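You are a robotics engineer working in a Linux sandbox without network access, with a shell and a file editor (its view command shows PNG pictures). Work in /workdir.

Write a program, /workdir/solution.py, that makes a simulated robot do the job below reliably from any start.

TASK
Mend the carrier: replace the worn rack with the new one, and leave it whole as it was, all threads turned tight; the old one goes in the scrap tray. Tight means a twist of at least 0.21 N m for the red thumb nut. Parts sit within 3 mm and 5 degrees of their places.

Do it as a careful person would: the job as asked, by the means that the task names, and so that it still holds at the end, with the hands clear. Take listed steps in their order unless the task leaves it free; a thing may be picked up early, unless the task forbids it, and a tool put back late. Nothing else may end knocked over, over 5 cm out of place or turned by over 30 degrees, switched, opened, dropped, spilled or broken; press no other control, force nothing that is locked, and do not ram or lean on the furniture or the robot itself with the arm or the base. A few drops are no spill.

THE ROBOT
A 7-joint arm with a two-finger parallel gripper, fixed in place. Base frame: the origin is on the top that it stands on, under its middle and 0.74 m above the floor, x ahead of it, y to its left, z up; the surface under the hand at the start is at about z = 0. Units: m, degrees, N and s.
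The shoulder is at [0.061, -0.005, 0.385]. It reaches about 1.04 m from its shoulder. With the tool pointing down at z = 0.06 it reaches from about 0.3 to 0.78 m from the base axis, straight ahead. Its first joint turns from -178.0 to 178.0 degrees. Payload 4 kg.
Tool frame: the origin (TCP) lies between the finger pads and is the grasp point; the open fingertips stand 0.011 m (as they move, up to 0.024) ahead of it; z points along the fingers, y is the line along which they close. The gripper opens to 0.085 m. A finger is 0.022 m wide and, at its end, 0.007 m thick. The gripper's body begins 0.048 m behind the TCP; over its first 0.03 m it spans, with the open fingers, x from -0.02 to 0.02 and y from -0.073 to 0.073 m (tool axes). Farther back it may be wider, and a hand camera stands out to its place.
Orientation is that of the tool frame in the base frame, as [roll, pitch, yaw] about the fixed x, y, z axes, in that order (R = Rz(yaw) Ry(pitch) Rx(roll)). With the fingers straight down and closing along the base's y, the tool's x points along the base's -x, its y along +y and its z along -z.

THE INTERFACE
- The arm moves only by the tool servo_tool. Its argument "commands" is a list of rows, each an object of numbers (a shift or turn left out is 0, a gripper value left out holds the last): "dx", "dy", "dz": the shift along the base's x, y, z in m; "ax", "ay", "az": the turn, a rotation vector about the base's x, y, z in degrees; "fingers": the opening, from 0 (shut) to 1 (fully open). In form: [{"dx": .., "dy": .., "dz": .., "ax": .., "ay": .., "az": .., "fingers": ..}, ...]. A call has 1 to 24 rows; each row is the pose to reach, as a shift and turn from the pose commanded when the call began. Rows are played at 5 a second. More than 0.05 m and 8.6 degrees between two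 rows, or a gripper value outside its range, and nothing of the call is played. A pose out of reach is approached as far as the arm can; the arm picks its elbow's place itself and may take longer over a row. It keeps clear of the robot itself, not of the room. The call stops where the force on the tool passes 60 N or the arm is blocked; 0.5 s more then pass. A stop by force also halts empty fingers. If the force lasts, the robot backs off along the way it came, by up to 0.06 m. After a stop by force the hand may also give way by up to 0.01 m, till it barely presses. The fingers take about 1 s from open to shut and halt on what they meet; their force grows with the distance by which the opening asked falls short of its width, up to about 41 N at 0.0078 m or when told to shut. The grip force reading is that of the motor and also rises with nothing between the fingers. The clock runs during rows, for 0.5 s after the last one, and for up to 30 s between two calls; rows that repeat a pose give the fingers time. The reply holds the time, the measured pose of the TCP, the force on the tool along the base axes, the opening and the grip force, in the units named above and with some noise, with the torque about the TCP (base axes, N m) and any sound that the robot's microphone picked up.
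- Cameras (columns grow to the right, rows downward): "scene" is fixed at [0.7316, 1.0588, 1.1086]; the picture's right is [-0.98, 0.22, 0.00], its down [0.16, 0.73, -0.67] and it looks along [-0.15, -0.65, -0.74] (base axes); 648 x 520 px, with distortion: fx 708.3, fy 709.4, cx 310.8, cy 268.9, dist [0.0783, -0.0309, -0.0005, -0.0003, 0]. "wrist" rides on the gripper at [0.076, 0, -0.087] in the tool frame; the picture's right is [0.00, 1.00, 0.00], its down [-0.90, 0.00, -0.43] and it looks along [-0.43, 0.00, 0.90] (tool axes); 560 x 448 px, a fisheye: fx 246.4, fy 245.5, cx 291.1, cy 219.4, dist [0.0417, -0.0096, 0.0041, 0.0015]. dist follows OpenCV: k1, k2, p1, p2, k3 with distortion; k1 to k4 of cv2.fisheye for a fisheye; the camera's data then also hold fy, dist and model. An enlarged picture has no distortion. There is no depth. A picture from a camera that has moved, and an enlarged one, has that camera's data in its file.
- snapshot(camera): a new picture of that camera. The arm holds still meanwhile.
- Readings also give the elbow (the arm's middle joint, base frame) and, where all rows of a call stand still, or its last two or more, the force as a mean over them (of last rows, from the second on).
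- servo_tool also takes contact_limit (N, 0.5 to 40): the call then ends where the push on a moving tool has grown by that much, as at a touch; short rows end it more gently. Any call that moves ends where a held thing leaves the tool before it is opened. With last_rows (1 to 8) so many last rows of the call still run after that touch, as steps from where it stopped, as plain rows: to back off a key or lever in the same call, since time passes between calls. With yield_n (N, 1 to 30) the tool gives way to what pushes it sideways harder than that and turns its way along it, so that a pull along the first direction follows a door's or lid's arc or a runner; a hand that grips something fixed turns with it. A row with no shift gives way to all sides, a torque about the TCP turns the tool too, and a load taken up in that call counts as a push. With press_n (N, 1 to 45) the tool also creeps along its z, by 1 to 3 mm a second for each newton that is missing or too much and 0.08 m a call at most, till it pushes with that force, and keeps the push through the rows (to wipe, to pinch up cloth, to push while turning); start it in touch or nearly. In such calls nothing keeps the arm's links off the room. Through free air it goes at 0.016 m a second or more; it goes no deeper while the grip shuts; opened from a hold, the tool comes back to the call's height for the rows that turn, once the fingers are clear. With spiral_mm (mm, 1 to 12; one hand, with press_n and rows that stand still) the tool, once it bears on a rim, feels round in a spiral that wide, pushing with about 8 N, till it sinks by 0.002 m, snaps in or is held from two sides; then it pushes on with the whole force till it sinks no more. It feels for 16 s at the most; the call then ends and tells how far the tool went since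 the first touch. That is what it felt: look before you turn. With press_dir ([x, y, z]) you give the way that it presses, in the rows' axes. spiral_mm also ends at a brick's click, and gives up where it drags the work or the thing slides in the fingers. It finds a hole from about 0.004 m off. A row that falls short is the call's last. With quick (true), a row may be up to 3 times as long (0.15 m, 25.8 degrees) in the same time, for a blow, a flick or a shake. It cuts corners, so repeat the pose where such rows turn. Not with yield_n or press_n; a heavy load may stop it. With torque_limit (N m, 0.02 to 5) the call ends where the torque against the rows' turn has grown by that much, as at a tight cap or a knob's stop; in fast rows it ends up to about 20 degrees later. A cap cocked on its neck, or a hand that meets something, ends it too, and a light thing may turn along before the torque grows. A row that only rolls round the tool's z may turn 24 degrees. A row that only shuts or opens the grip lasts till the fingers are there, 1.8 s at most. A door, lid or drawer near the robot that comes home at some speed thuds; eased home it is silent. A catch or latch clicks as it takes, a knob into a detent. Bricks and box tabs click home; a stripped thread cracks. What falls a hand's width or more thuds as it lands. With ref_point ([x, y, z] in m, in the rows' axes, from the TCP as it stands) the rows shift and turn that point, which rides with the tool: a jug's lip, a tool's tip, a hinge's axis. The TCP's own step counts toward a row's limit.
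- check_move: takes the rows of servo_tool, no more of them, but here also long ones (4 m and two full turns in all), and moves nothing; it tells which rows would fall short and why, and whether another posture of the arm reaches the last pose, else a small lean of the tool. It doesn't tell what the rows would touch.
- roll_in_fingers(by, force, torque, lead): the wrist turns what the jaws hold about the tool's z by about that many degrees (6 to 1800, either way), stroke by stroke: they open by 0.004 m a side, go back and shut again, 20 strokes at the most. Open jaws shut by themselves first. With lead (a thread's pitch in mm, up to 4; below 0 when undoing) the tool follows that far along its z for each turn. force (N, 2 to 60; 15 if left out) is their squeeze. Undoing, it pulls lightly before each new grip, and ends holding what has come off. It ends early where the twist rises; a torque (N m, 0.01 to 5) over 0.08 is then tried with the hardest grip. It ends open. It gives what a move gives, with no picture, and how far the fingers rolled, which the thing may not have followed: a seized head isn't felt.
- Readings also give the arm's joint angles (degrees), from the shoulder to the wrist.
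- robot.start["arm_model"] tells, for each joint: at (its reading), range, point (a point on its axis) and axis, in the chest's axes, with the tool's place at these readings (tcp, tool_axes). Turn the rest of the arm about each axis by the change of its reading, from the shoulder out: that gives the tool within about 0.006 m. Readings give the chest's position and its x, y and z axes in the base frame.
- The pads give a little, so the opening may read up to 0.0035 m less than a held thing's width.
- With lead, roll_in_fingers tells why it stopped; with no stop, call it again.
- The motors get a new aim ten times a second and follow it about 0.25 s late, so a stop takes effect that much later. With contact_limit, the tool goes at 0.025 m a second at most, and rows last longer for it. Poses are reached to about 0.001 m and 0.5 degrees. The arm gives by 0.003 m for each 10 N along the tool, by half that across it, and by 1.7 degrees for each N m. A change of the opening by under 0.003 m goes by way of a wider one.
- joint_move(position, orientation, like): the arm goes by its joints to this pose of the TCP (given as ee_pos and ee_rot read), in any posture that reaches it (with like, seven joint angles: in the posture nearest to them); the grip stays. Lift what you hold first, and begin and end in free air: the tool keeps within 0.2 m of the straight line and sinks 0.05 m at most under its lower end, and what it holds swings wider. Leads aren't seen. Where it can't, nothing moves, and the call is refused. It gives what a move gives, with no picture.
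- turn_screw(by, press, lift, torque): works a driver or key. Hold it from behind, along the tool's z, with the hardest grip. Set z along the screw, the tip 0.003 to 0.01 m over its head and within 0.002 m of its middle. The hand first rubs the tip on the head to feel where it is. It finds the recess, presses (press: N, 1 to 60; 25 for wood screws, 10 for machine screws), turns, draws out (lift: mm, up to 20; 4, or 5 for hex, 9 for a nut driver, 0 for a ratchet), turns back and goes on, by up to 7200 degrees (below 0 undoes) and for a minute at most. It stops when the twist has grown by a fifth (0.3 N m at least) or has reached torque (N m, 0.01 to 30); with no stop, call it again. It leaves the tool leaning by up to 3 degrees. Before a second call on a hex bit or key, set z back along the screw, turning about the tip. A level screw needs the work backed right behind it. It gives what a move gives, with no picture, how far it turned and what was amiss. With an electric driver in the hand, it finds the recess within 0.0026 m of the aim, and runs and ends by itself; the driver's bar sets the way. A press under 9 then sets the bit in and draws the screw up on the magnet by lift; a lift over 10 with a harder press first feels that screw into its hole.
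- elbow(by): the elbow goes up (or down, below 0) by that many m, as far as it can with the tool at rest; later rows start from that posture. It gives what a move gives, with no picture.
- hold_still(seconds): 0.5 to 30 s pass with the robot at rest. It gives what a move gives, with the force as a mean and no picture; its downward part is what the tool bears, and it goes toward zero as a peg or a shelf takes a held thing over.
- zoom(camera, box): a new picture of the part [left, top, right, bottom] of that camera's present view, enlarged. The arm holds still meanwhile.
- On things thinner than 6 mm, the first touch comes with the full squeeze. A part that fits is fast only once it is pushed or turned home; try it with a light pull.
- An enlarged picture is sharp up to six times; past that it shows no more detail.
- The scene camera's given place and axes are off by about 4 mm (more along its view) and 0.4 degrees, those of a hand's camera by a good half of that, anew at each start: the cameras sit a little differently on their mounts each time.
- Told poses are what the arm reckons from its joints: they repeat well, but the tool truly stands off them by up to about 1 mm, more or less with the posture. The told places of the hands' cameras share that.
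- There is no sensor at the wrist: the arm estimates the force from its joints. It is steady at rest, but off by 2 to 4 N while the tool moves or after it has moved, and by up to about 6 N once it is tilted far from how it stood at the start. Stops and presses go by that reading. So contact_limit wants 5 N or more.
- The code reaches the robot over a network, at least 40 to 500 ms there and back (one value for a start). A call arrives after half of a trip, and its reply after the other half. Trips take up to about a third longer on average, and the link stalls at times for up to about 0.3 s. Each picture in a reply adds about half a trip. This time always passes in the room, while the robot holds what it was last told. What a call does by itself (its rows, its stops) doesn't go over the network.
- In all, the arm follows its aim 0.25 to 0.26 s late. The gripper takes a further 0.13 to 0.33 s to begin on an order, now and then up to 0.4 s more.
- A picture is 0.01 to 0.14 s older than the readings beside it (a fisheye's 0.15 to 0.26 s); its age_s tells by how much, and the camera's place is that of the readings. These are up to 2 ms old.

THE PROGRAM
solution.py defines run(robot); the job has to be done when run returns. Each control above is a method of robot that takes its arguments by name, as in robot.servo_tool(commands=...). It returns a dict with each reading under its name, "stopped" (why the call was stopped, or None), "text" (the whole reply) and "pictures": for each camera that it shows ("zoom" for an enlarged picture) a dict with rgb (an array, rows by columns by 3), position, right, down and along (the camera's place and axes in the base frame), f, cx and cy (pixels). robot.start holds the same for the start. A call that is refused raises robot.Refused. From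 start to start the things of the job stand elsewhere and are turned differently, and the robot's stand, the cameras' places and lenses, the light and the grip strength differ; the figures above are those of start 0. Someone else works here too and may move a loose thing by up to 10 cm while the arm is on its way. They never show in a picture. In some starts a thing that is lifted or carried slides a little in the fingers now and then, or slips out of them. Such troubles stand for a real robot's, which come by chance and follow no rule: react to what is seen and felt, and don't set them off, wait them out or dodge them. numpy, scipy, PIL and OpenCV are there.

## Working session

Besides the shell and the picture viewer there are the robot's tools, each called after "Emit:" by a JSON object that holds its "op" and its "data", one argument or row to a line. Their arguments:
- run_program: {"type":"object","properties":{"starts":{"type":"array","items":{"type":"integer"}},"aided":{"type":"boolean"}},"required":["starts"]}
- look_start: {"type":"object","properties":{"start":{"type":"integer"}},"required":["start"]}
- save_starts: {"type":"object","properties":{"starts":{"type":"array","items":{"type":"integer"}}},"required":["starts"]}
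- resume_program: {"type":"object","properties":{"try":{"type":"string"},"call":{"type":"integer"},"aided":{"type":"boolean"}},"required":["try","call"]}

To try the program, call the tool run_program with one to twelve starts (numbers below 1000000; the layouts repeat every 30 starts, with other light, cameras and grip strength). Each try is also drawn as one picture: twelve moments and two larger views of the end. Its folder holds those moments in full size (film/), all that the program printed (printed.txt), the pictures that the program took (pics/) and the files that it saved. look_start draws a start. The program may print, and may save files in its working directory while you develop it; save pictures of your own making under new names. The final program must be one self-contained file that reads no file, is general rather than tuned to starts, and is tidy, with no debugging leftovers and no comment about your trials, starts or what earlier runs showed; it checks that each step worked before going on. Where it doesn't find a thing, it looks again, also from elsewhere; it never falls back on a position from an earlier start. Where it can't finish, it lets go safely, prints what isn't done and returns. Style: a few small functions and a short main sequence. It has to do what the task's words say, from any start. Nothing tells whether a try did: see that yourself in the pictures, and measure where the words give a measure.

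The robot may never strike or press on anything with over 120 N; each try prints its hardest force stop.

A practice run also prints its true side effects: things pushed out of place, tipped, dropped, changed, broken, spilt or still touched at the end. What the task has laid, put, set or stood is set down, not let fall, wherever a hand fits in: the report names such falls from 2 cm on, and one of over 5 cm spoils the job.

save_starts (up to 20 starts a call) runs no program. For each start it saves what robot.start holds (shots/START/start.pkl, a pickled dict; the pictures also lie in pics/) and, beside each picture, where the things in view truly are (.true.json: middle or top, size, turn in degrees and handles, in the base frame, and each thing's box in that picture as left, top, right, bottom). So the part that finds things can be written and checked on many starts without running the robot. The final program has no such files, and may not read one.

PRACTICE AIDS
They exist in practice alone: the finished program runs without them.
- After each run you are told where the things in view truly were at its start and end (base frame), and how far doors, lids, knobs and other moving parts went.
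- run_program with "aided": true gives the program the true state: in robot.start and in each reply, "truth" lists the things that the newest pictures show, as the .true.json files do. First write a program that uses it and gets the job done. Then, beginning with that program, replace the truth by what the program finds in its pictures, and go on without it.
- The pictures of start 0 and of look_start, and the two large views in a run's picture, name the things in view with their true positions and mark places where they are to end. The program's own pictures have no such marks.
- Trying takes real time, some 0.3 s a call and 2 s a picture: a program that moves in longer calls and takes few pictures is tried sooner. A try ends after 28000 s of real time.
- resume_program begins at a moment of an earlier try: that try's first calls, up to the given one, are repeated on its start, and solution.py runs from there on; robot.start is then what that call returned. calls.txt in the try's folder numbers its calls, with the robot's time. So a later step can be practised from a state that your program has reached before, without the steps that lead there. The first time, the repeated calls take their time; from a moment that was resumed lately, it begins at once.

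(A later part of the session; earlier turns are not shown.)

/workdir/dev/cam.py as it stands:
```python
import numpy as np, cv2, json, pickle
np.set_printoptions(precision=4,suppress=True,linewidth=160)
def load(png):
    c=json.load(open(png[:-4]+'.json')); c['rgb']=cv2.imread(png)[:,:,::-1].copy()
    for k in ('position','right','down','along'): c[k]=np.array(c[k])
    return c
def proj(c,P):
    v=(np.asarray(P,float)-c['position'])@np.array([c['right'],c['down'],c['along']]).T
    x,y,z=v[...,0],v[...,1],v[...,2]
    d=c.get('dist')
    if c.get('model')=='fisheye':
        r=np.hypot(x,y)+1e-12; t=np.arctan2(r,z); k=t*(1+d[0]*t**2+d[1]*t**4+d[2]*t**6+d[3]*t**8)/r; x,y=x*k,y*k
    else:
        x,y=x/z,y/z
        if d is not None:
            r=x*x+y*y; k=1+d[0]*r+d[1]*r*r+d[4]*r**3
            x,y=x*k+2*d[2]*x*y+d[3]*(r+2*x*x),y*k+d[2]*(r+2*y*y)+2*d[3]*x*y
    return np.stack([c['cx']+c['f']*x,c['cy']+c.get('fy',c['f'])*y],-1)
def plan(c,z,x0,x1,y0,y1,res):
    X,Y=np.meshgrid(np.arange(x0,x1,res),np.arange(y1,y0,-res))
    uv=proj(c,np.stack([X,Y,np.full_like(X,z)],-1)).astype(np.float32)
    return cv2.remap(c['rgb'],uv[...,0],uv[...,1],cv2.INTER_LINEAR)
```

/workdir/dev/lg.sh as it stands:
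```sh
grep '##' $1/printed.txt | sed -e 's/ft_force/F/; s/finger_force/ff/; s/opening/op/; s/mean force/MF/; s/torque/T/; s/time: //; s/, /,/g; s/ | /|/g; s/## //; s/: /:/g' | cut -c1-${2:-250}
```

```bash
cd /workdir; sh dev/lg.sh runs/008_start11 400
```

```text
nut [(-69.0,[0.313,0.037,0.066])]
roll0.3 254.3|pos:[0.3143,0.038,0.084]|rot:[-179.9,-0.4,-138.2]|F:[-0.4,0.5,0.5]|MF:[-0.29,0.26,0.5]|T:[0.13,-0.04,-0.1]|op:0.0416|ff:0.1|q:[4.1,40.2,-6.0,142.1,-64.9,-4.6,-82.1]|fingers rolled:1.0|strokes:2|stopped:the twist at the wrist rose to the torque asked for
nut [(-71.0,[0.313,0.037,0.066])]
roll0.4 267.7|pos:[0.3146,0.0381,0.084]|rot:[-179.9,-0.4,-147.0]|F:[-1.4,-0.7,0.3]|MF:[-1.0,-0.27,0.79]|T:[0.28,-0.19,0.03]|op:0.0416|ff:0.0|q:[3.4,40.3,-6.9,142.0,-69.0,-5.0,-86.8]|fingers rolled:1.0|strokes:2|stopped:the twist at the wrist rose to the torque asked for
nut [(-80.0,[0.313,0.037,0.066])]
roll0.5 281.5|pos:[0.3147,0.038,0.0839]|rot:[-179.9,-0.4,-154.9]|F:[0.3,0.7,0.8]|MF:[0.01,0.55,0.65]|T:[0.06,0.04,-0.05]|op:0.0416|ff:0.1|q:[2.4,40.4,-8.1,141.9,-72.5,-5.7,-91.1]|fingers rolled:1.0|strokes:2|stopped:the twist at the wrist rose to the torque asked for
nut [(-88.0,[0.313,0.037,0.066])]
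roll0.7 305.5|pos:[0.3132,0.0373,0.0834]|rot:[-179.7,-0.2,-168.0]|F:[-0.7,0.0,0.6]|MF:[-1.17,0.2,0.23]|T:[0.0,-0.11,-0.08]|op:0.0416|ff:0.1|q:[0.5,40.8,-10.7,142.2,-72.4,-7.7,-104.5]|fingers rolled:67.0|strokes:3|stopped:the twist at the wrist rose to the torque asked for
nut [(-98.0,[0.313,0.037,0.066])]
roll1.0 324.5|pos:[0.313,0.0372,0.0827]|rot:[-179.7,-0.2,-166.8]|F:[-0.4,0.5,0.5]|MF:[-0.58,0.64,0.76]|T:[-0.08,-0.23,0.02]|op:0.0416|ff:0.2|q:[0.8,41.0,-10.3,142.2,-70.3,-7.5,-105.3]|fingers rolled:120.0|strokes:2
nut [(-99.0,[0.313,0.037,0.066])]
roll1.5 343.3|pos:[0.3132,0.0372,0.0824]|rot:[-179.9,-0.5,-166.2]|F:[-1.6,-0.1,1.5]|MF:[-0.99,-0.3,1.37]|T:[0.0,-0.15,0.07]|op:0.0416|ff:0.1|q:[1.5,40.9,-9.2,142.0,-71.7,-6.5,-103.1]|fingers rolled:120.0|strokes:2
nut [(-99.0,[0.313,0.037,0.066])]
roll3 361.7|pos:[0.3131,0.0373,0.082]|rot:[-179.8,-0.7,-165.2]|F:[0.4,0.9,0.7]|MF:[0.17,0.6,0.89]|T:[-0.11,0.19,-0.08]|op:0.0416|ff:0.0|q:[2.5,40.8,-7.9,141.9,-71.7,-5.7,-102.2]|fingers rolled:120.0|strokes:2
nut [(-100.0,[0.313,0.037,0.066])]
```

```bash
cd /workdir; cat > dev/t.py <<'E'
import sys; sys.path.insert(0,'dev')
from cam import *
def side(c,ctr,yaw,y,z0):
    res=0.0002
    X,Z=np.meshgrid(np.arange(-0.16,0.16,res),np.arange(0.055,-0.005,-res))
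    a=np.radians(yaw); u=np.array([np.cos(a),np.sin(a),0]); v=np.array([-u[1],u[0],0])
    P=np.array([*ctr,z0])+X[...,None]*u+y*v+Z[...,None]*np.array([0,0,1])
    uv=proj(c,P).astype(np.float32)
    im=cv2.remap(c['rgb'],uv[...,0],uv[...,1],cv2.INTER_CUBIC)[:,:,::-1].copy()
    for x in range(-160,161,10):
        cv2.line(im,((x+160)*5,280),((x+160)*5,300),(0,0,255),1); cv2.putText(im,str(x),((x+160)*5-10,12),0,.35,(0,0,255)); cv2.line(im,((x+160)*5,15),((x+160)*5,30),(0,0,255),1)
    for z in range(0,51,10): cv2.line(im,(0,275-z*5),(30,275-z*5),(0,0,255),1)
    return im
ims=[side(load('runs/003_start23/pics/000_scene.png'),(0.576,0.15),38,0.017,0),side(load('runs/003_start23/pics/010_zoom.png'),(0.576,0.15),38,0.017,0),
side(load('runs/004_start23/pics/007_wrist.png'),(0.576,0.15),38,0.017,0),side(load('shots/22/pics/000_scene.png'),(0.734,0.427),151,-0.017,0)]
cv2.imwrite('dev/a.png',np.vstack(ims))
E
python3 dev/t.py
```

```text
(no output)
```

View /workdir/dev/a.png

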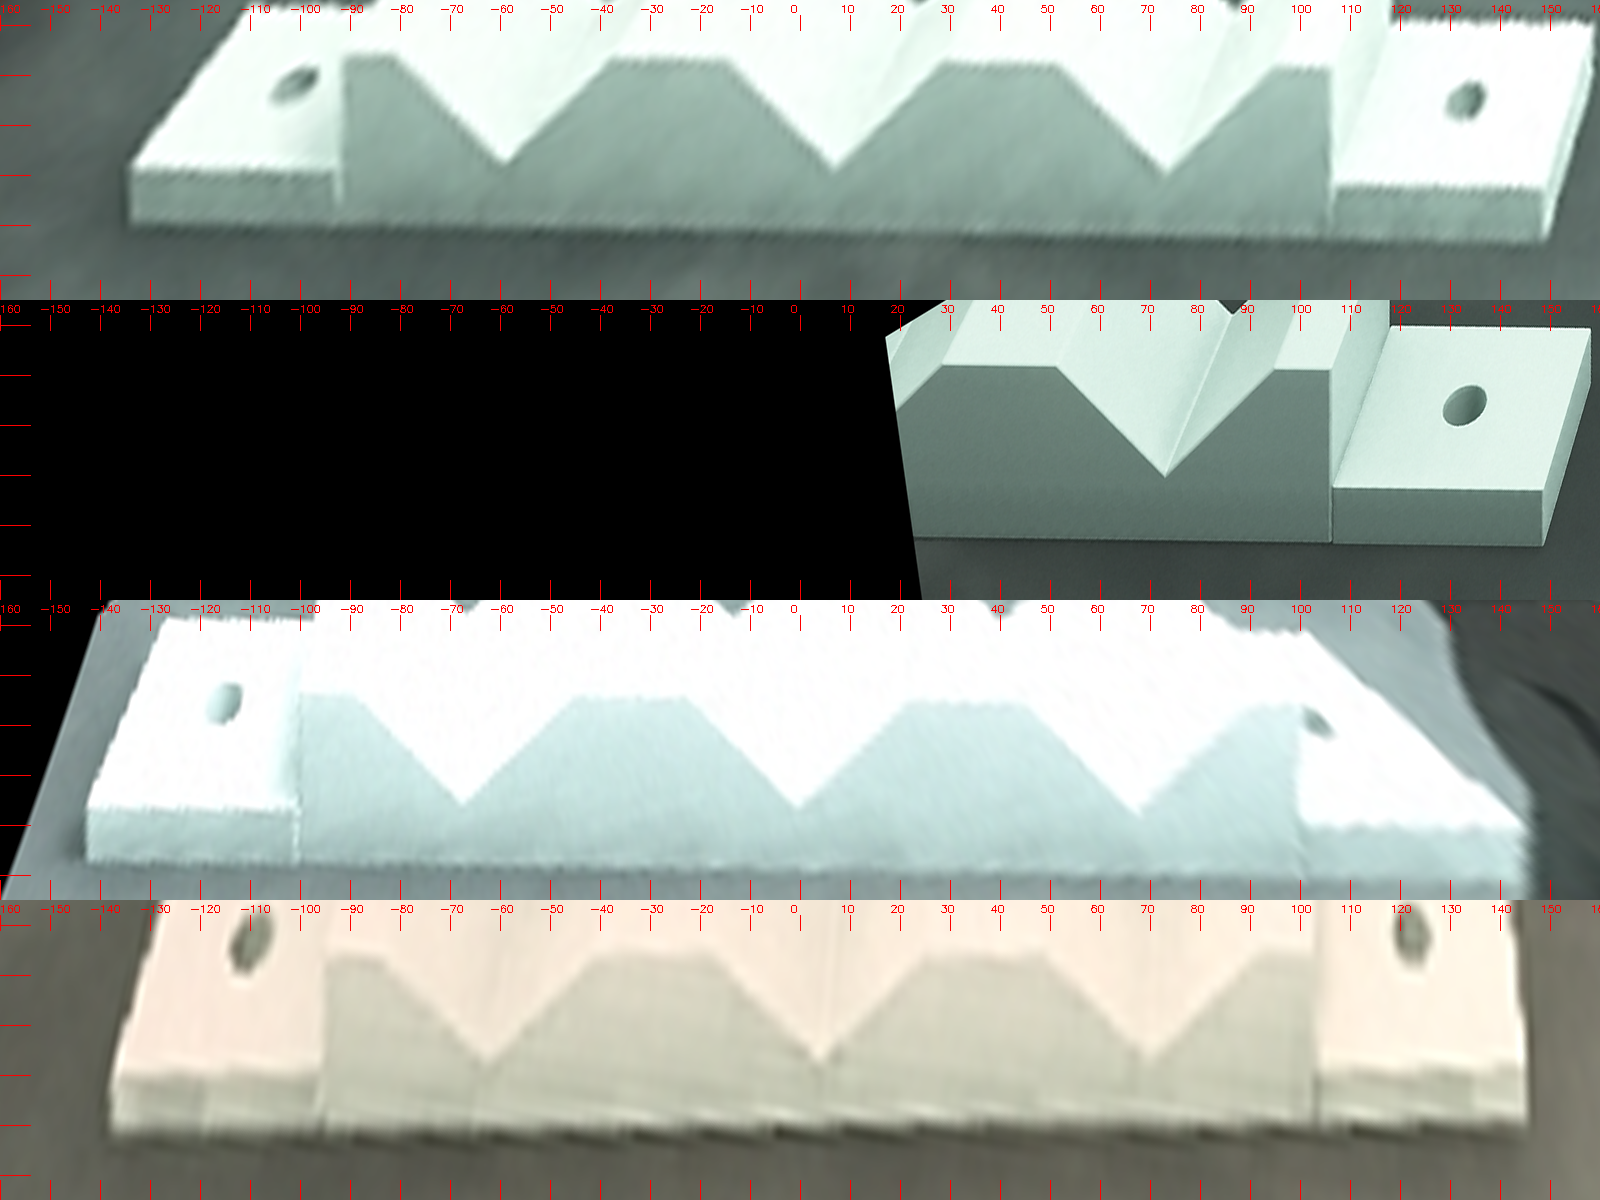

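```bash
cd /workdir; cat > dev/vis.py <<'E'
import cv2
import numpy as np
from scipy.optimize import least_squares
from scipy.spatial.transform import Rotation

UP = np.array([0.0, 0.0, 1.0])

def rot(vector):
    return Rotation.from_rotvec(vector, degrees=True).as_matrix()

def pose_at(position, yaw=0.0):
    pose = np.eye(4)
    pose[:3, :3], pose[:3, 3] = rot(yaw * UP), position
    return pose

def moved(pose, change):
    out = pose.copy()
    out[:3, :3], out[:3, 3] = rot(change[3:]) @ pose[:3, :3], pose[:3, 3] + change[:3]
    return out

def project(pic, points):
    axes = np.array([pic["right"], pic["down"], pic["along"]])
    x, y, z = np.moveaxis((np.asarray(points) - pic["position"]) @ axes.T, -1, 0)
    d = pic.get("dist")
    if pic.get("model") == "fisheye":
        r = np.hypot(x, y) + 1e-12
        t = np.minimum(np.arctan2(r, z), 1.5)
        k = t * (1 + d[0] * t**2 + d[1] * t**4 + d[2] * t**6 + d[3] * t**8) / r
        x, y = x * k, y * k
    else:
        x, y = x / np.maximum(z, 1e-3), y / np.maximum(z, 1e-3)
        if d is not None:
            r = np.minimum(x * x + y * y, 1.0)
            k = 1 + d[0] * r + d[1] * r**2 + d[4] * r**3
            x, y = (x * k + 2 * d[2] * x * y + d[3] * (r + 2 * x * x),
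                    y * k + 2 * d[3] * x * y + d[2] * (r + 2 * y * y))
    return np.stack([pic["cx"] + pic["f"] * x, pic["cy"] + pic.get("fy", pic["f"]) * y], -1)

def sample(image, pixels):
    pixels = np.clip(pixels, -9, 9999).astype(np.float32)
    return cv2.remap(image, pixels[..., 0], pixels[..., 1], cv2.INTER_LINEAR)

# edges: rows of point, tangent, normal 1, normal 2
def prism(profile, width, step):
    """Edges of a profile in x and z, listed clockwise, drawn out along y."""
    corners = np.array([[x, 0, z] for x, z in profile], float)
    side, edges = np.array([0.0, 1, 0]), []
    runs = np.roll(corners, -1, 0) - corners
    lengths = np.linalg.norm(runs, axis=1)
    faces = np.cross(runs / lengths[:, None], side)
    for i, corner in enumerate(corners):
        along = runs[i] / lengths[i]
        for s in np.arange(step / 2 + 0.001, lengths[i] - 0.001, step):
            edges += [[corner + s * along + y * width / 2 * side, along, faces[i], y * side] for y in (-1, 1)]
        if faces[i - 1] @ along < 0:
            edges += [[corner + y * side, side, faces[i - 1], faces[i]] for y in np.arange(-width / 2 + step, width / 2 - step / 2, step)]
    return np.array(edges)

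def circle(centre, radius, count, face=None):
    a = np.linspace(0, 2 * np.pi, count, endpoint=False)
    out = np.stack([np.cos(a), np.sin(a), 0 * a], 1)
    up = np.tile(UP, (count, 1))
    return np.stack([centre + radius * out, np.cross(UP, out), up if face is None else face * up, -up if face is None else out], 1)

def rack_edges():
    half = [(0.022, 0.036), (0.045, 0.036), (0.067, 0.014), (0.089, 0.036), (0.1005, 0.036), (0.1005, 0.012), (0.144, 0.012), (0.144, 0)]
    profile = [(-x, z) for x, z in half[::-1]] + [(0, 0.014)] + half
    return np.concatenate([prism(profile, 0.034, 0.003)] + [circle([x, 0, 0.012], 0.0044, 20) for x in (-0.1225, 0.1225)])
RACK = rack_edges()
BLOCK = np.concatenate([prism([(-0.0208, 0), (-0.0208, 0.0238), (0.0208, 0.0238), (0.0208, 0)], 0.0416, 0.002), circle([0,0,0.024],0.0058,24)])
NUT = np.concatenate([circle([0,0,0.016],0.015,60),circle([0,0,0.016],0.0056,36),circle([0,0,0.016],0.0041,24)])

def outline(pic, edges, pose):
    edges = edges @ pose[:3, :3].T
    points = edges[:, 0] + pose[:3, 3]
    view = pic["position"] - points
    keep = np.sum(view * edges[:, 2], 1) * np.sum(view * edges[:, 3], 1) < 0
    pixels = project(pic, points)
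    keep &= np.all((pixels > 4) & (pixels < np.array(pic["rgb"].shape[1::-1]) - 5), 1)
    run = project(pic, points + 1e-4 * edges[:, 1]) - pixels
    normals = run[:, ::-1] * [1, -1] / np.linalg.norm(run, axis=1, keepdims=True)
    return points[keep], pixels[keep], normals[keep]

def contrast(pic, pixels, normals, blur):
    image = cv2.GaussianBlur(pic["rgb"].astype(np.float32), (0, 0), blur)
    return np.linalg.norm(sample(image, pixels + blur * normals) - sample(image, pixels - blur * normals), axis=-1)

def slide(pic, edges, pose, reach):
    points, pixels, normals = outline(pic, edges, pose)
    scale = pic["f"] / np.linalg.norm(pose[:3, 3] - pic["position"])
    steps = np.linspace(-reach, reach, 31)
    shifts = np.array([[x, y, 0] for x in steps for y in steps])
    edge = contrast(pic, project(pic, points + shifts[:, None]), normals, max(1.0, scale * reach / 20))
    return moved(pose, np.r_[shifts[np.argmax(np.mean(edge / (edge + 30), 1))], 0, 0, 0])

def fit(pic, edges, pose, leeway, reach=0.002, dbg=None):
    leeway, change = np.asarray(leeway, float), np.zeros(6)
    scale = pic["f"] / np.linalg.norm(pose[:3, 3] - pic["position"])
    for span in np.geomspace(max(reach * scale, 3), 2.5, 6):
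        now = moved(pose, change * leeway)
        points, pixels, normals = outline(pic, edges, now)
        if len(points) < 20:
            return pose, 0.0
        offsets = np.linspace(-span, span, 41)
        edge = contrast(pic, pixels[:, None] + offsets[:, None] * normals[:, None], normals[:, None], 0.8)
        peak = np.argmax(edge * np.exp(-0.5 * (offsets / span) ** 2), 1)
        near = np.abs(offsets - offsets[peak, None]) < 1.5
        mass = near * np.maximum(edge - 0.6 * np.max(edge * near, 1, keepdims=True), 0) + 1e-9
        gap, strength = mass @ offsets / mass.sum(1), np.max(edge * near, 1)
        weight = np.clip((strength - 8) / 20, 0, 1)
        local = (points - now[:3, 3]) @ now[:3, :3]
        def miss(c):
            trial = moved(pose, c * leeway)
            seen = project(pic, local @ trial[:3, :3].T + trial[:3, 3])
            return np.sum((seen - pixels) * normals, 1) - gap
        change = least_squares(lambda c: np.r_[miss(c) * weight, 0.3 * c], change, loss="cauchy", f_scale=span / 5).x
    good=(np.abs(miss(change)) < 0.7 + 0.00015 * scale) & (weight > 0.3)
    if dbg is not None: dbg.update(px=pixels,good=good,found=pixels+gap[:,None]*normals,miss=miss(change),local=local)
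    return moved(pose, change * leeway), float(np.mean(good))
E
cat > dev/t.py <<'E'
import sys,glob,time; sys.path.insert(0,'dev')
from cam import load
from vis import *
np.set_printoptions(precision=2,suppress=True)
ims=[]
def draw(c,d):
    im=c['rgb'][:,:,::-1].copy()
    for p,g in zip(d['px'],d['good']): cv2.circle(im,tuple(np.round(p*16).astype(int)),24,(255,0,0) if g else (0,255,255),-1,cv2.LINE_AA,4)
    ims.append(im[60:420,80:480])
for run,n in [('004_start23',(0.486,0.281)),('007_start11',(0.313,0.037)),('007_start7',(0.308,0.245))]:
    obs=[]
    for f in sorted(glob.glob(f'runs/{run}/pics/*zoom.png'))[:5]:
        c=load(f); t=time.time()
        p=slide(c,NUT,pose_at([*n,0.058]),0.007); d={}
        p,q=fit(c,NUT,p,[.003,.003,.003,0.01,0.01,0.01],0.001,d)
        r=np.hypot(*d['local'][:,:2].T)
        print(f[5:],(p[:3,3]-[*n,0.058])*1000,round(q,2),round(time.time()-t,2),[round(float(np.median(d['miss'][np.abs(r-a)<0.0005])),2) for a in (.015,.0056,.0041)])
        draw(c,d)
cv2.imwrite('dev/a.png',np.vstack([np.hstack(ims[k:k+5]) for k in (0,5,10)]))
E
python3 dev/t.py
```

```text
004_start23/pics/005_zoom.png [ 1.44  0.56 -0.74] 0.74 0.11 [-0.04, 1.45, 0.86]
004_start23/pics/008_zoom.png [ 0.8   0.75 -0.92] 0.73 0.09 [-0.08, 1.48, 1.14]
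004_start23/pics/012_zoom.png [ 0.16  0.65 -0.72] 0.78 0.1 [-0.03, 1.38, 0.93]
004_start23/pics/015_zoom.png [-0.26  0.01 -0.94] 0.71 0.09 [-0.05, 1.38, 0.45]
004_start23/pics/019_zoom.png [ 0.25 -0.65 -0.75] 0.89 0.1 [-0.06, 1.28, 0.92]
007_start11/pics/010_zoom.png [0.35 0.92 4.18] 0.81 0.09 [-0.11, 1.77, 0.77]
007_start11/pics/013_zoom.png [ 0.32 -0.08  4.09] 0.85 0.11 [-0.09, 1.74, 0.93]
007_start11/pics/017_zoom.png [-0.98  0.38  4.07] 0.79 0.1 [-0.09, 1.64, 1.03]
007_start11/pics/019_zoom.png [-1.48  0.85  5.74] 0.93 0.09 [-0.27, 0.74, 0.35]
007_start11/pics/022_zoom.png [0.01 1.25 5.06] 0.85 0.07 [-0.17, 1.12, 0.5]
007_start7/pics/008_zoom.png [ 0.56 -0.33 -0.5 ] 0.81 0.07 [-0.08, 1.59, 1.31]
007_start7/pics/011_zoom.png [-1.96 -2.36 -0.96] 0.8 0.07 [-0.07, 1.72, 1.23]
007_start7/pics/015_zoom.png [-1.57  1.68 -0.85] 0.81 0.07 [-0.04, 1.79, 1.17]
007_start7/pics/017_zoom.png [-2.07  1.21 -0.19] 0.87 0.07 [-0.11, 1.17, 0.61]
007_start7/pics/020_zoom.png [ 0.59  0.04 -0.19] 0.86 0.08 [-0.11, 1.09, 0.67]
```

View /workdir/dev/a.png

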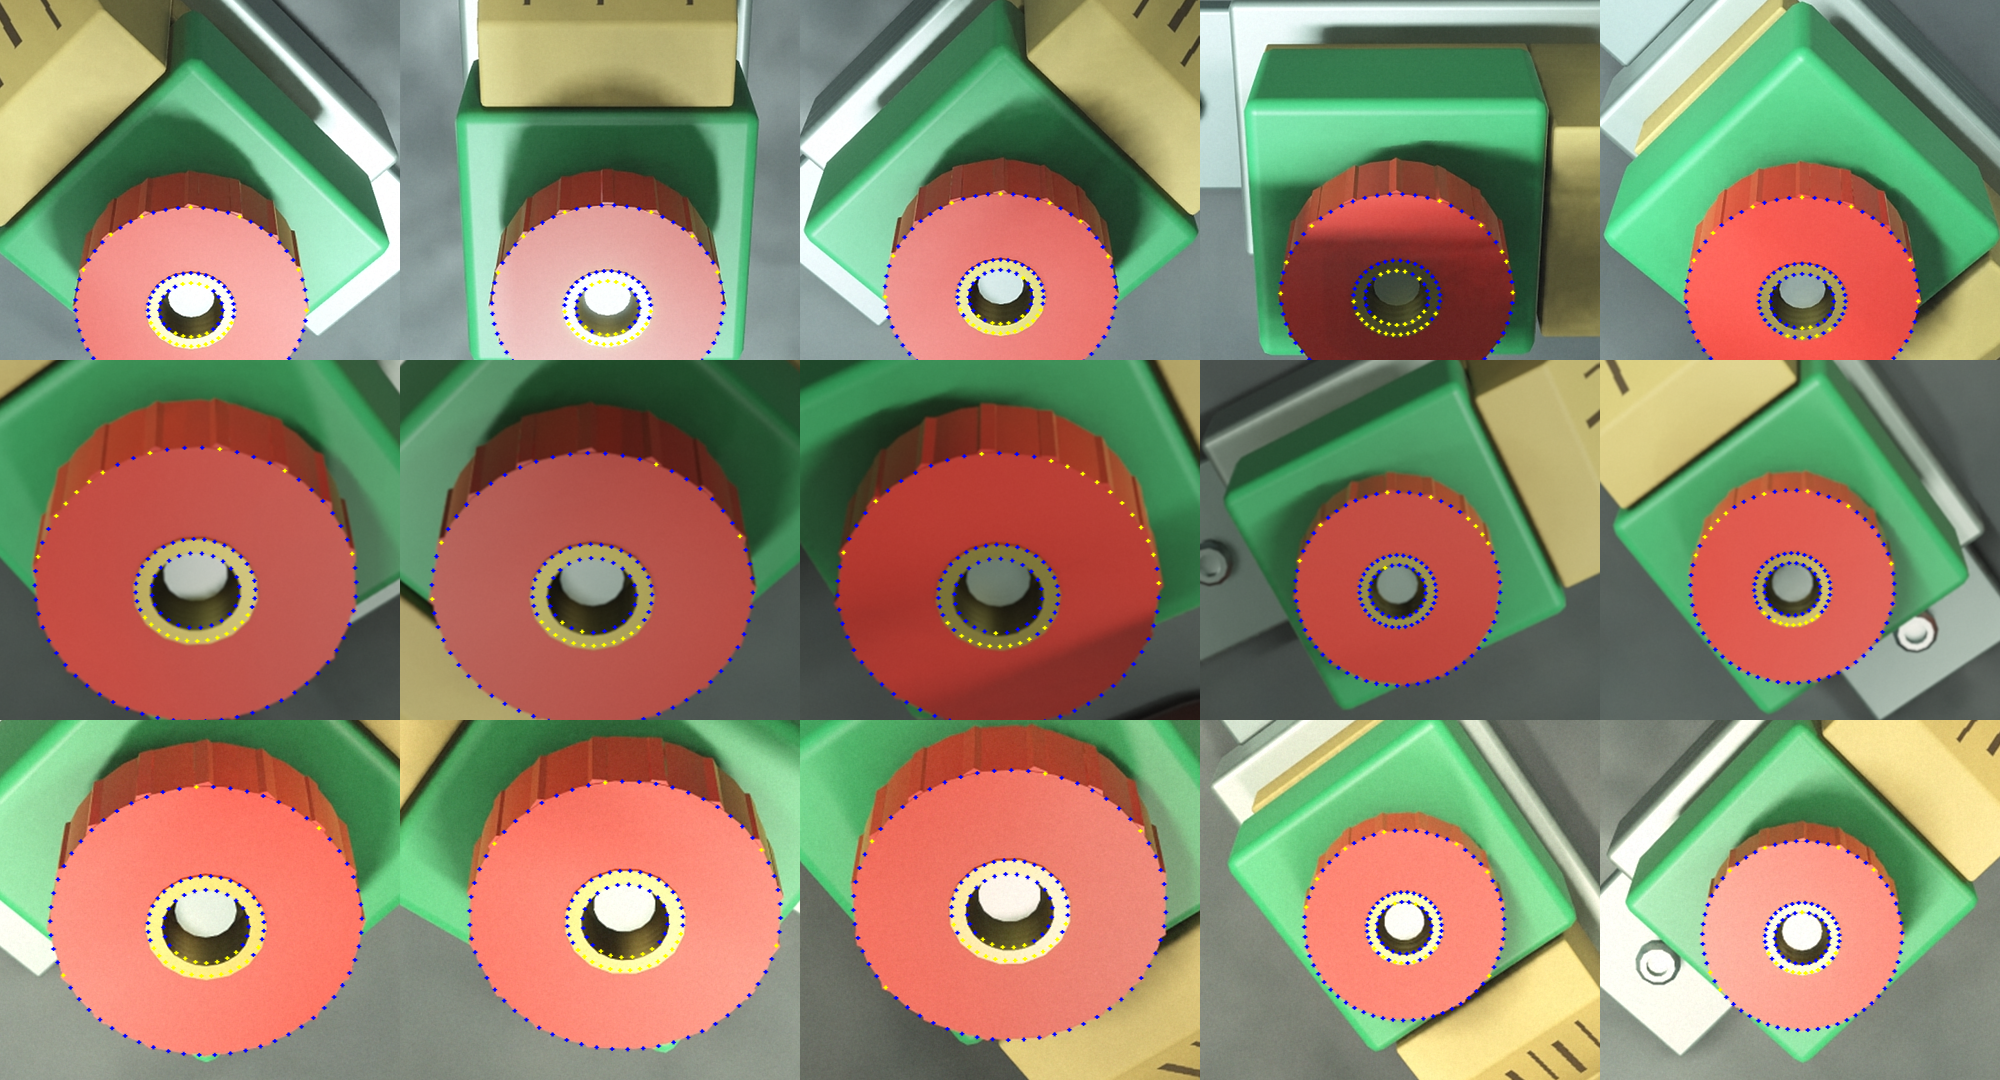

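```bash
cd /workdir; cat >> dev/vis.py <<'E'

def tints(pic):
    rgb = cv2.GaussianBlur(pic["rgb"].astype(np.float32), (0, 0), 0.7) + 8
    level = rgb.mean(2)
    grey = (np.ptp(rgb, axis=2) < 0.3 * level) & (level > 55) & (level < 200)
    cast = np.median(rgb[grey] / level[grey, None], 0)
    r, g, b = np.moveaxis(rgb / cast ** 0.8, -1, 0).astype(np.float32)
    return {"red": np.clip((r - np.maximum(g, b)) / r * 5 - 0.6, 0, 1),
            "green": np.clip((g - np.maximum(r, b)) / g * 8 - 0.3, 0, 1),
            "yellow": np.clip((g - b) / g * 5 - 0.5, 0, 1) * np.clip(1.5 - np.abs(r / g - 1.12) * 5, 0, 1),
            "white": np.clip(np.log(rgb.min(2) / 263) * 1.3 + 1, 0, 1)}

def spot(pic, tint, size, z, centre, span, skip=None):
    cell = max(span / 150, 0.002)
    n = 2 * int(span / cell) + 1
    steps = (np.arange(n) - n // 2) * cell
    grid = np.stack([*np.meshgrid(steps + centre[0], steps + centre[1]), np.full((n, n), z)], -1)
    plan = sample(tints(pic)[tint], project(pic, grid))
    length, width, gap = size[0] / cell, size[1] / cell, 0.008 / cell + 1
    best = (0.0, None)
    for yaw in range(0, 180 if length > 2 * width else 90, 2 if length > 2 * width else 6):
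        turned = cv2.warpAffine(plan, cv2.getRotationMatrix2D((n // 2, n // 2), yaw, 1), (n, n))
        box = lambda l, w: cv2.blur(turned, (int(l) | 1, int(w) | 1))
        sides, ends = box(length, gap), box(gap, width)
        around = [np.roll(sides, s * round(width / 2 + gap), 0) for s in (-1, 1)] + [np.roll(ends, s * round(length / 2 + gap), 1) for s in (-1, 1)]
        score = box(length, width) - 0.7 * np.max(around, 0) - 0.3 * np.mean(around, 0)
        row, col = np.unravel_index(np.argmax(score), score.shape)
        if score[row, col] > best[0]:
            best = (score[row, col], pose_at(np.r_[centre[:2], 0] + rot(yaw * UP) @ [steps[col], steps[row], 0], yaw))
    return best
E
cat > dev/t.py <<'E'
import sys,glob,time,json; sys.path.insert(0,'dev')
from cam import load
from vis import *
np.set_printoptions(precision=0,suppress=True)
for s in range(40):
    T={}
    for cam in ('scene','wrist'):
        for t in json.load(open(f'shots/{s}/pics/000_{cam}.true.json'))['things']: T[t['name']]=t
    o=f'{s:2d}'
    for cam in ('scene','wrist'):
        c=load(f'shots/{s}/pics/000_{cam}.png'); t0=time.time()
        for name,tint,size,z in [('worn rack','yellow',(.2,.036),.044),('rack','white',(.288,.036),.016),('mend scrap','red',(.35,.11),.025)]:
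            sc,p=spot(c,tint,size,z,(0.42,0.15),0.65)
            t=T[name]; g=np.array(t.get('centre',t.get('top')))
            e=np.linalg.norm(p[:2,3]-g[:2])*1000; ye=(np.degrees(np.arctan2(p[1,0],p[0,0]))-t['yaw']+90)%180-90
            o+=f" |{sc:.2f} {e:4.0f} {ye:3.0f}"
        o+=' ||'
    print(o,round(time.time()-t0,1))
E
python3 dev/t.py
```

```text
 0 |0.79   25  -1 |0.71   11   1 |0.74   23   5 || |0.79    3  -1 |0.47    4  -1 |0.68    9  -3 || 0.7
 1 |0.82    5   1 |0.75    5  -1 |0.43    7 -15 || |0.73    6  -1 |0.35   12  -5 |0.88    3  -1 || 0.9
 2 |0.88   15  -1 |0.61    5  -1 |0.54    5  -5 || |0.74    1  -1 |0.42  237 -59 |0.56   12   7 || 0.9
 3 |0.80   26   1 |0.67   11   2 |0.40   30 -19 || |0.53   33  -9 |0.34  569 -72 |0.53    5  -9 || 0.8
 4 |0.86   14   1 |0.79    3  -1 |0.50   43  11 || |0.62    2  -1 |0.53    2   1 |0.83    3  -1 || 0.8
 5 |0.79    9  -1 |0.78    1   0 |0.49    5 -13 || |0.72    5   1 |0.42   88   4 |0.73    7   1 || 0.8
 6 |0.78   12   1 |0.76    6   1 |0.44    4 -15 || |0.79    3   1 |0.50    9  -1 |0.55    9  -9 || 1.0
 7 |0.74   10   2 |0.35   18   9 |0.62    5   2 || |0.73    7   0 |0.23  372  51 |0.68   29   4 || 1.0
 8 |0.79   23   0 |0.69   13   0 |0.67    9   4 || |0.80    8   0 |0.31   99 -10 |0.67   16   4 || 1.0
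 9 |0.84    4  -1 |0.60    8   0 |0.51   12 -11 || |0.51    1   1 |0.35  559 -78 |0.78   11  -1 || 0.9
10 |0.65   14  -2 |0.53    6  -3 |0.57    1   6 || |0.74    1   0 |0.30  712  -1 |0.69   15   4 || 0.9
11 |0.83   14   1 |0.82    8   0 |0.42    9 -17 || |0.68    4  -1 |0.44    4   0 |0.48   10   3 || 0.8
12 |0.88    8  -1 |0.62    8   0 |0.43    5 -15 || |0.74    2  -1 |0.42    6   2 |0.53    6  -7 || 0.8
13 |0.84   27  -1 |0.77   18   2 |0.40   31 -17 || |0.61    5   3 |0.64    7  -2 |0.65    8  -5 || 0.8
14 |0.85    9  -1 |0.74   11  -1 |0.60   49   3 || |0.65    6   1 |0.30   27 -11 |0.94    3  -1 || 0.9
15 |0.73   19   0 |0.38   21  -8 |0.85   11   2 || |0.74    9   0 |0.28  435 -86 |0.73   16   4 || 0.9
16 |0.60   17  -1 |0.50   12  -3 |0.43   11 -17 || |0.72    4  -1 |0.38  647  -5 |0.50   11   5 || 0.8
17 |0.87   13   1 |0.73    8   0 |0.45   12 -15 || |0.73    8   1 |0.39   13  -6 |0.92    2   1 || 0.9
18 |0.62   12  -2 |0.30   43 -18 |0.55    6   8 || |0.77    5   0 |0.48   44   0 |0.76   16   4 || 0.8
19 |0.88    9   0 |0.72    9  -1 |0.46    4 -14 || |0.80    4   0 |0.20  430 -67 |0.65    9   4 || 0.8
20 |0.78    7   0 |0.71   17   0 |0.76    5   0 || |0.75    4   0 |0.24  482  38 |0.52  101   6 || 1.0
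21 |0.81    0   1 |0.59    2  -1 |0.54   29   7 || |0.72    4  -1 |0.59    3   3 |0.51    6  -7 || 0.7
22 |0.82   25   1 |0.61    8  -1 |0.38   32 -17 || |0.71    8   1 |0.24  248  59 |0.76   13   1 || 0.9
23 |0.66    5   1 |0.53   16   6 |0.43   13 -15 || |0.67    7   1 |0.40    6   2 |0.50    9   3 || 0.9
24 |0.86    9  -1 |0.79    1   0 |0.46    6 -15 || |0.76    6  -1 |0.40   12  -2 |0.74    6   3 || 0.9
25 |0.91   16  -1 |0.53    8   0 |0.50   15  -7 || |0.68    4   1 |0.59  254 -82 |0.55    6  -9 || 0.8
26 |0.85   14   1 |0.85    9  -1 |0.40   56  15 || |0.89    3   1 |0.59    5   1 |0.70   32   1 || 0.8
27 |0.80   14   0 |0.54    9   0 |0.90   10   0 || |0.67    5   0 |0.33  757  -8 |0.40    2 -16 || 0.9
28 |0.61   16  -1 |0.78   11  -1 |0.45  159  21 || |0.82    4  -1 |0.52  323   3 |0.67   20   5 || 0.8
29 |0.64   19   1 |0.69    8   1 |0.62   28   3 || |0.78    3  -1 |0.40   80  -7 |0.55   17   5 || 0.8
30 |0.81   17  -1 |0.73    6   1 |0.50    3  -9 || |0.67    6  -1 |0.43    4   1 |0.67    2   1 || 0.9
31 |0.74   12   1 |0.40    6   1 |0.49    4  -9 || |0.71    3   1 |0.44   11   1 |0.87   19   1 || 0.8
32 |0.88   10  -1 |0.76    8   1 |0.41    8 -17 || |0.80    4   1 |0.55    7   1 |0.71    9   1 || 0.9
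33 |0.86   12  -1 |0.71   11   0 |0.73   89   1 || |0.76    7  -1 |0.65    7   0 |0.64    4  -5 || 0.9
34 |0.81   26   1 |0.60    9   1 |0.57    9  -3 || |0.76    4  -1 |0.67    7   1 |0.80   19   1 || 0.8
35 |0.85   14   1 |0.63   13   0 |0.42    5 -15 || |0.50   37  -9 |0.54    8   2 |0.53    7  13 || 0.8
36 |0.63   19   5 |0.60   19   1 |0.41   22 -15 || |0.73    5   1 |0.48    8  -1 |0.82   11   1 || 0.8
37 |0.76   21   0 |0.30   18   5 |0.61   12   6 || |0.78    1   0 |0.27  324  19 |0.47  124   8 || 0.9
38 |0.85   23   0 |0.70   12   0 |0.90   14   0 || |0.90    4   0 |0.27  647  20 |0.43   76  16 || 0.9
39 |0.50   15   9 |0.47   21   8 |0.42   17 -15 || |0.73    6  -1 |0.52    4   0 |0.86    3   1 || 0.9
```

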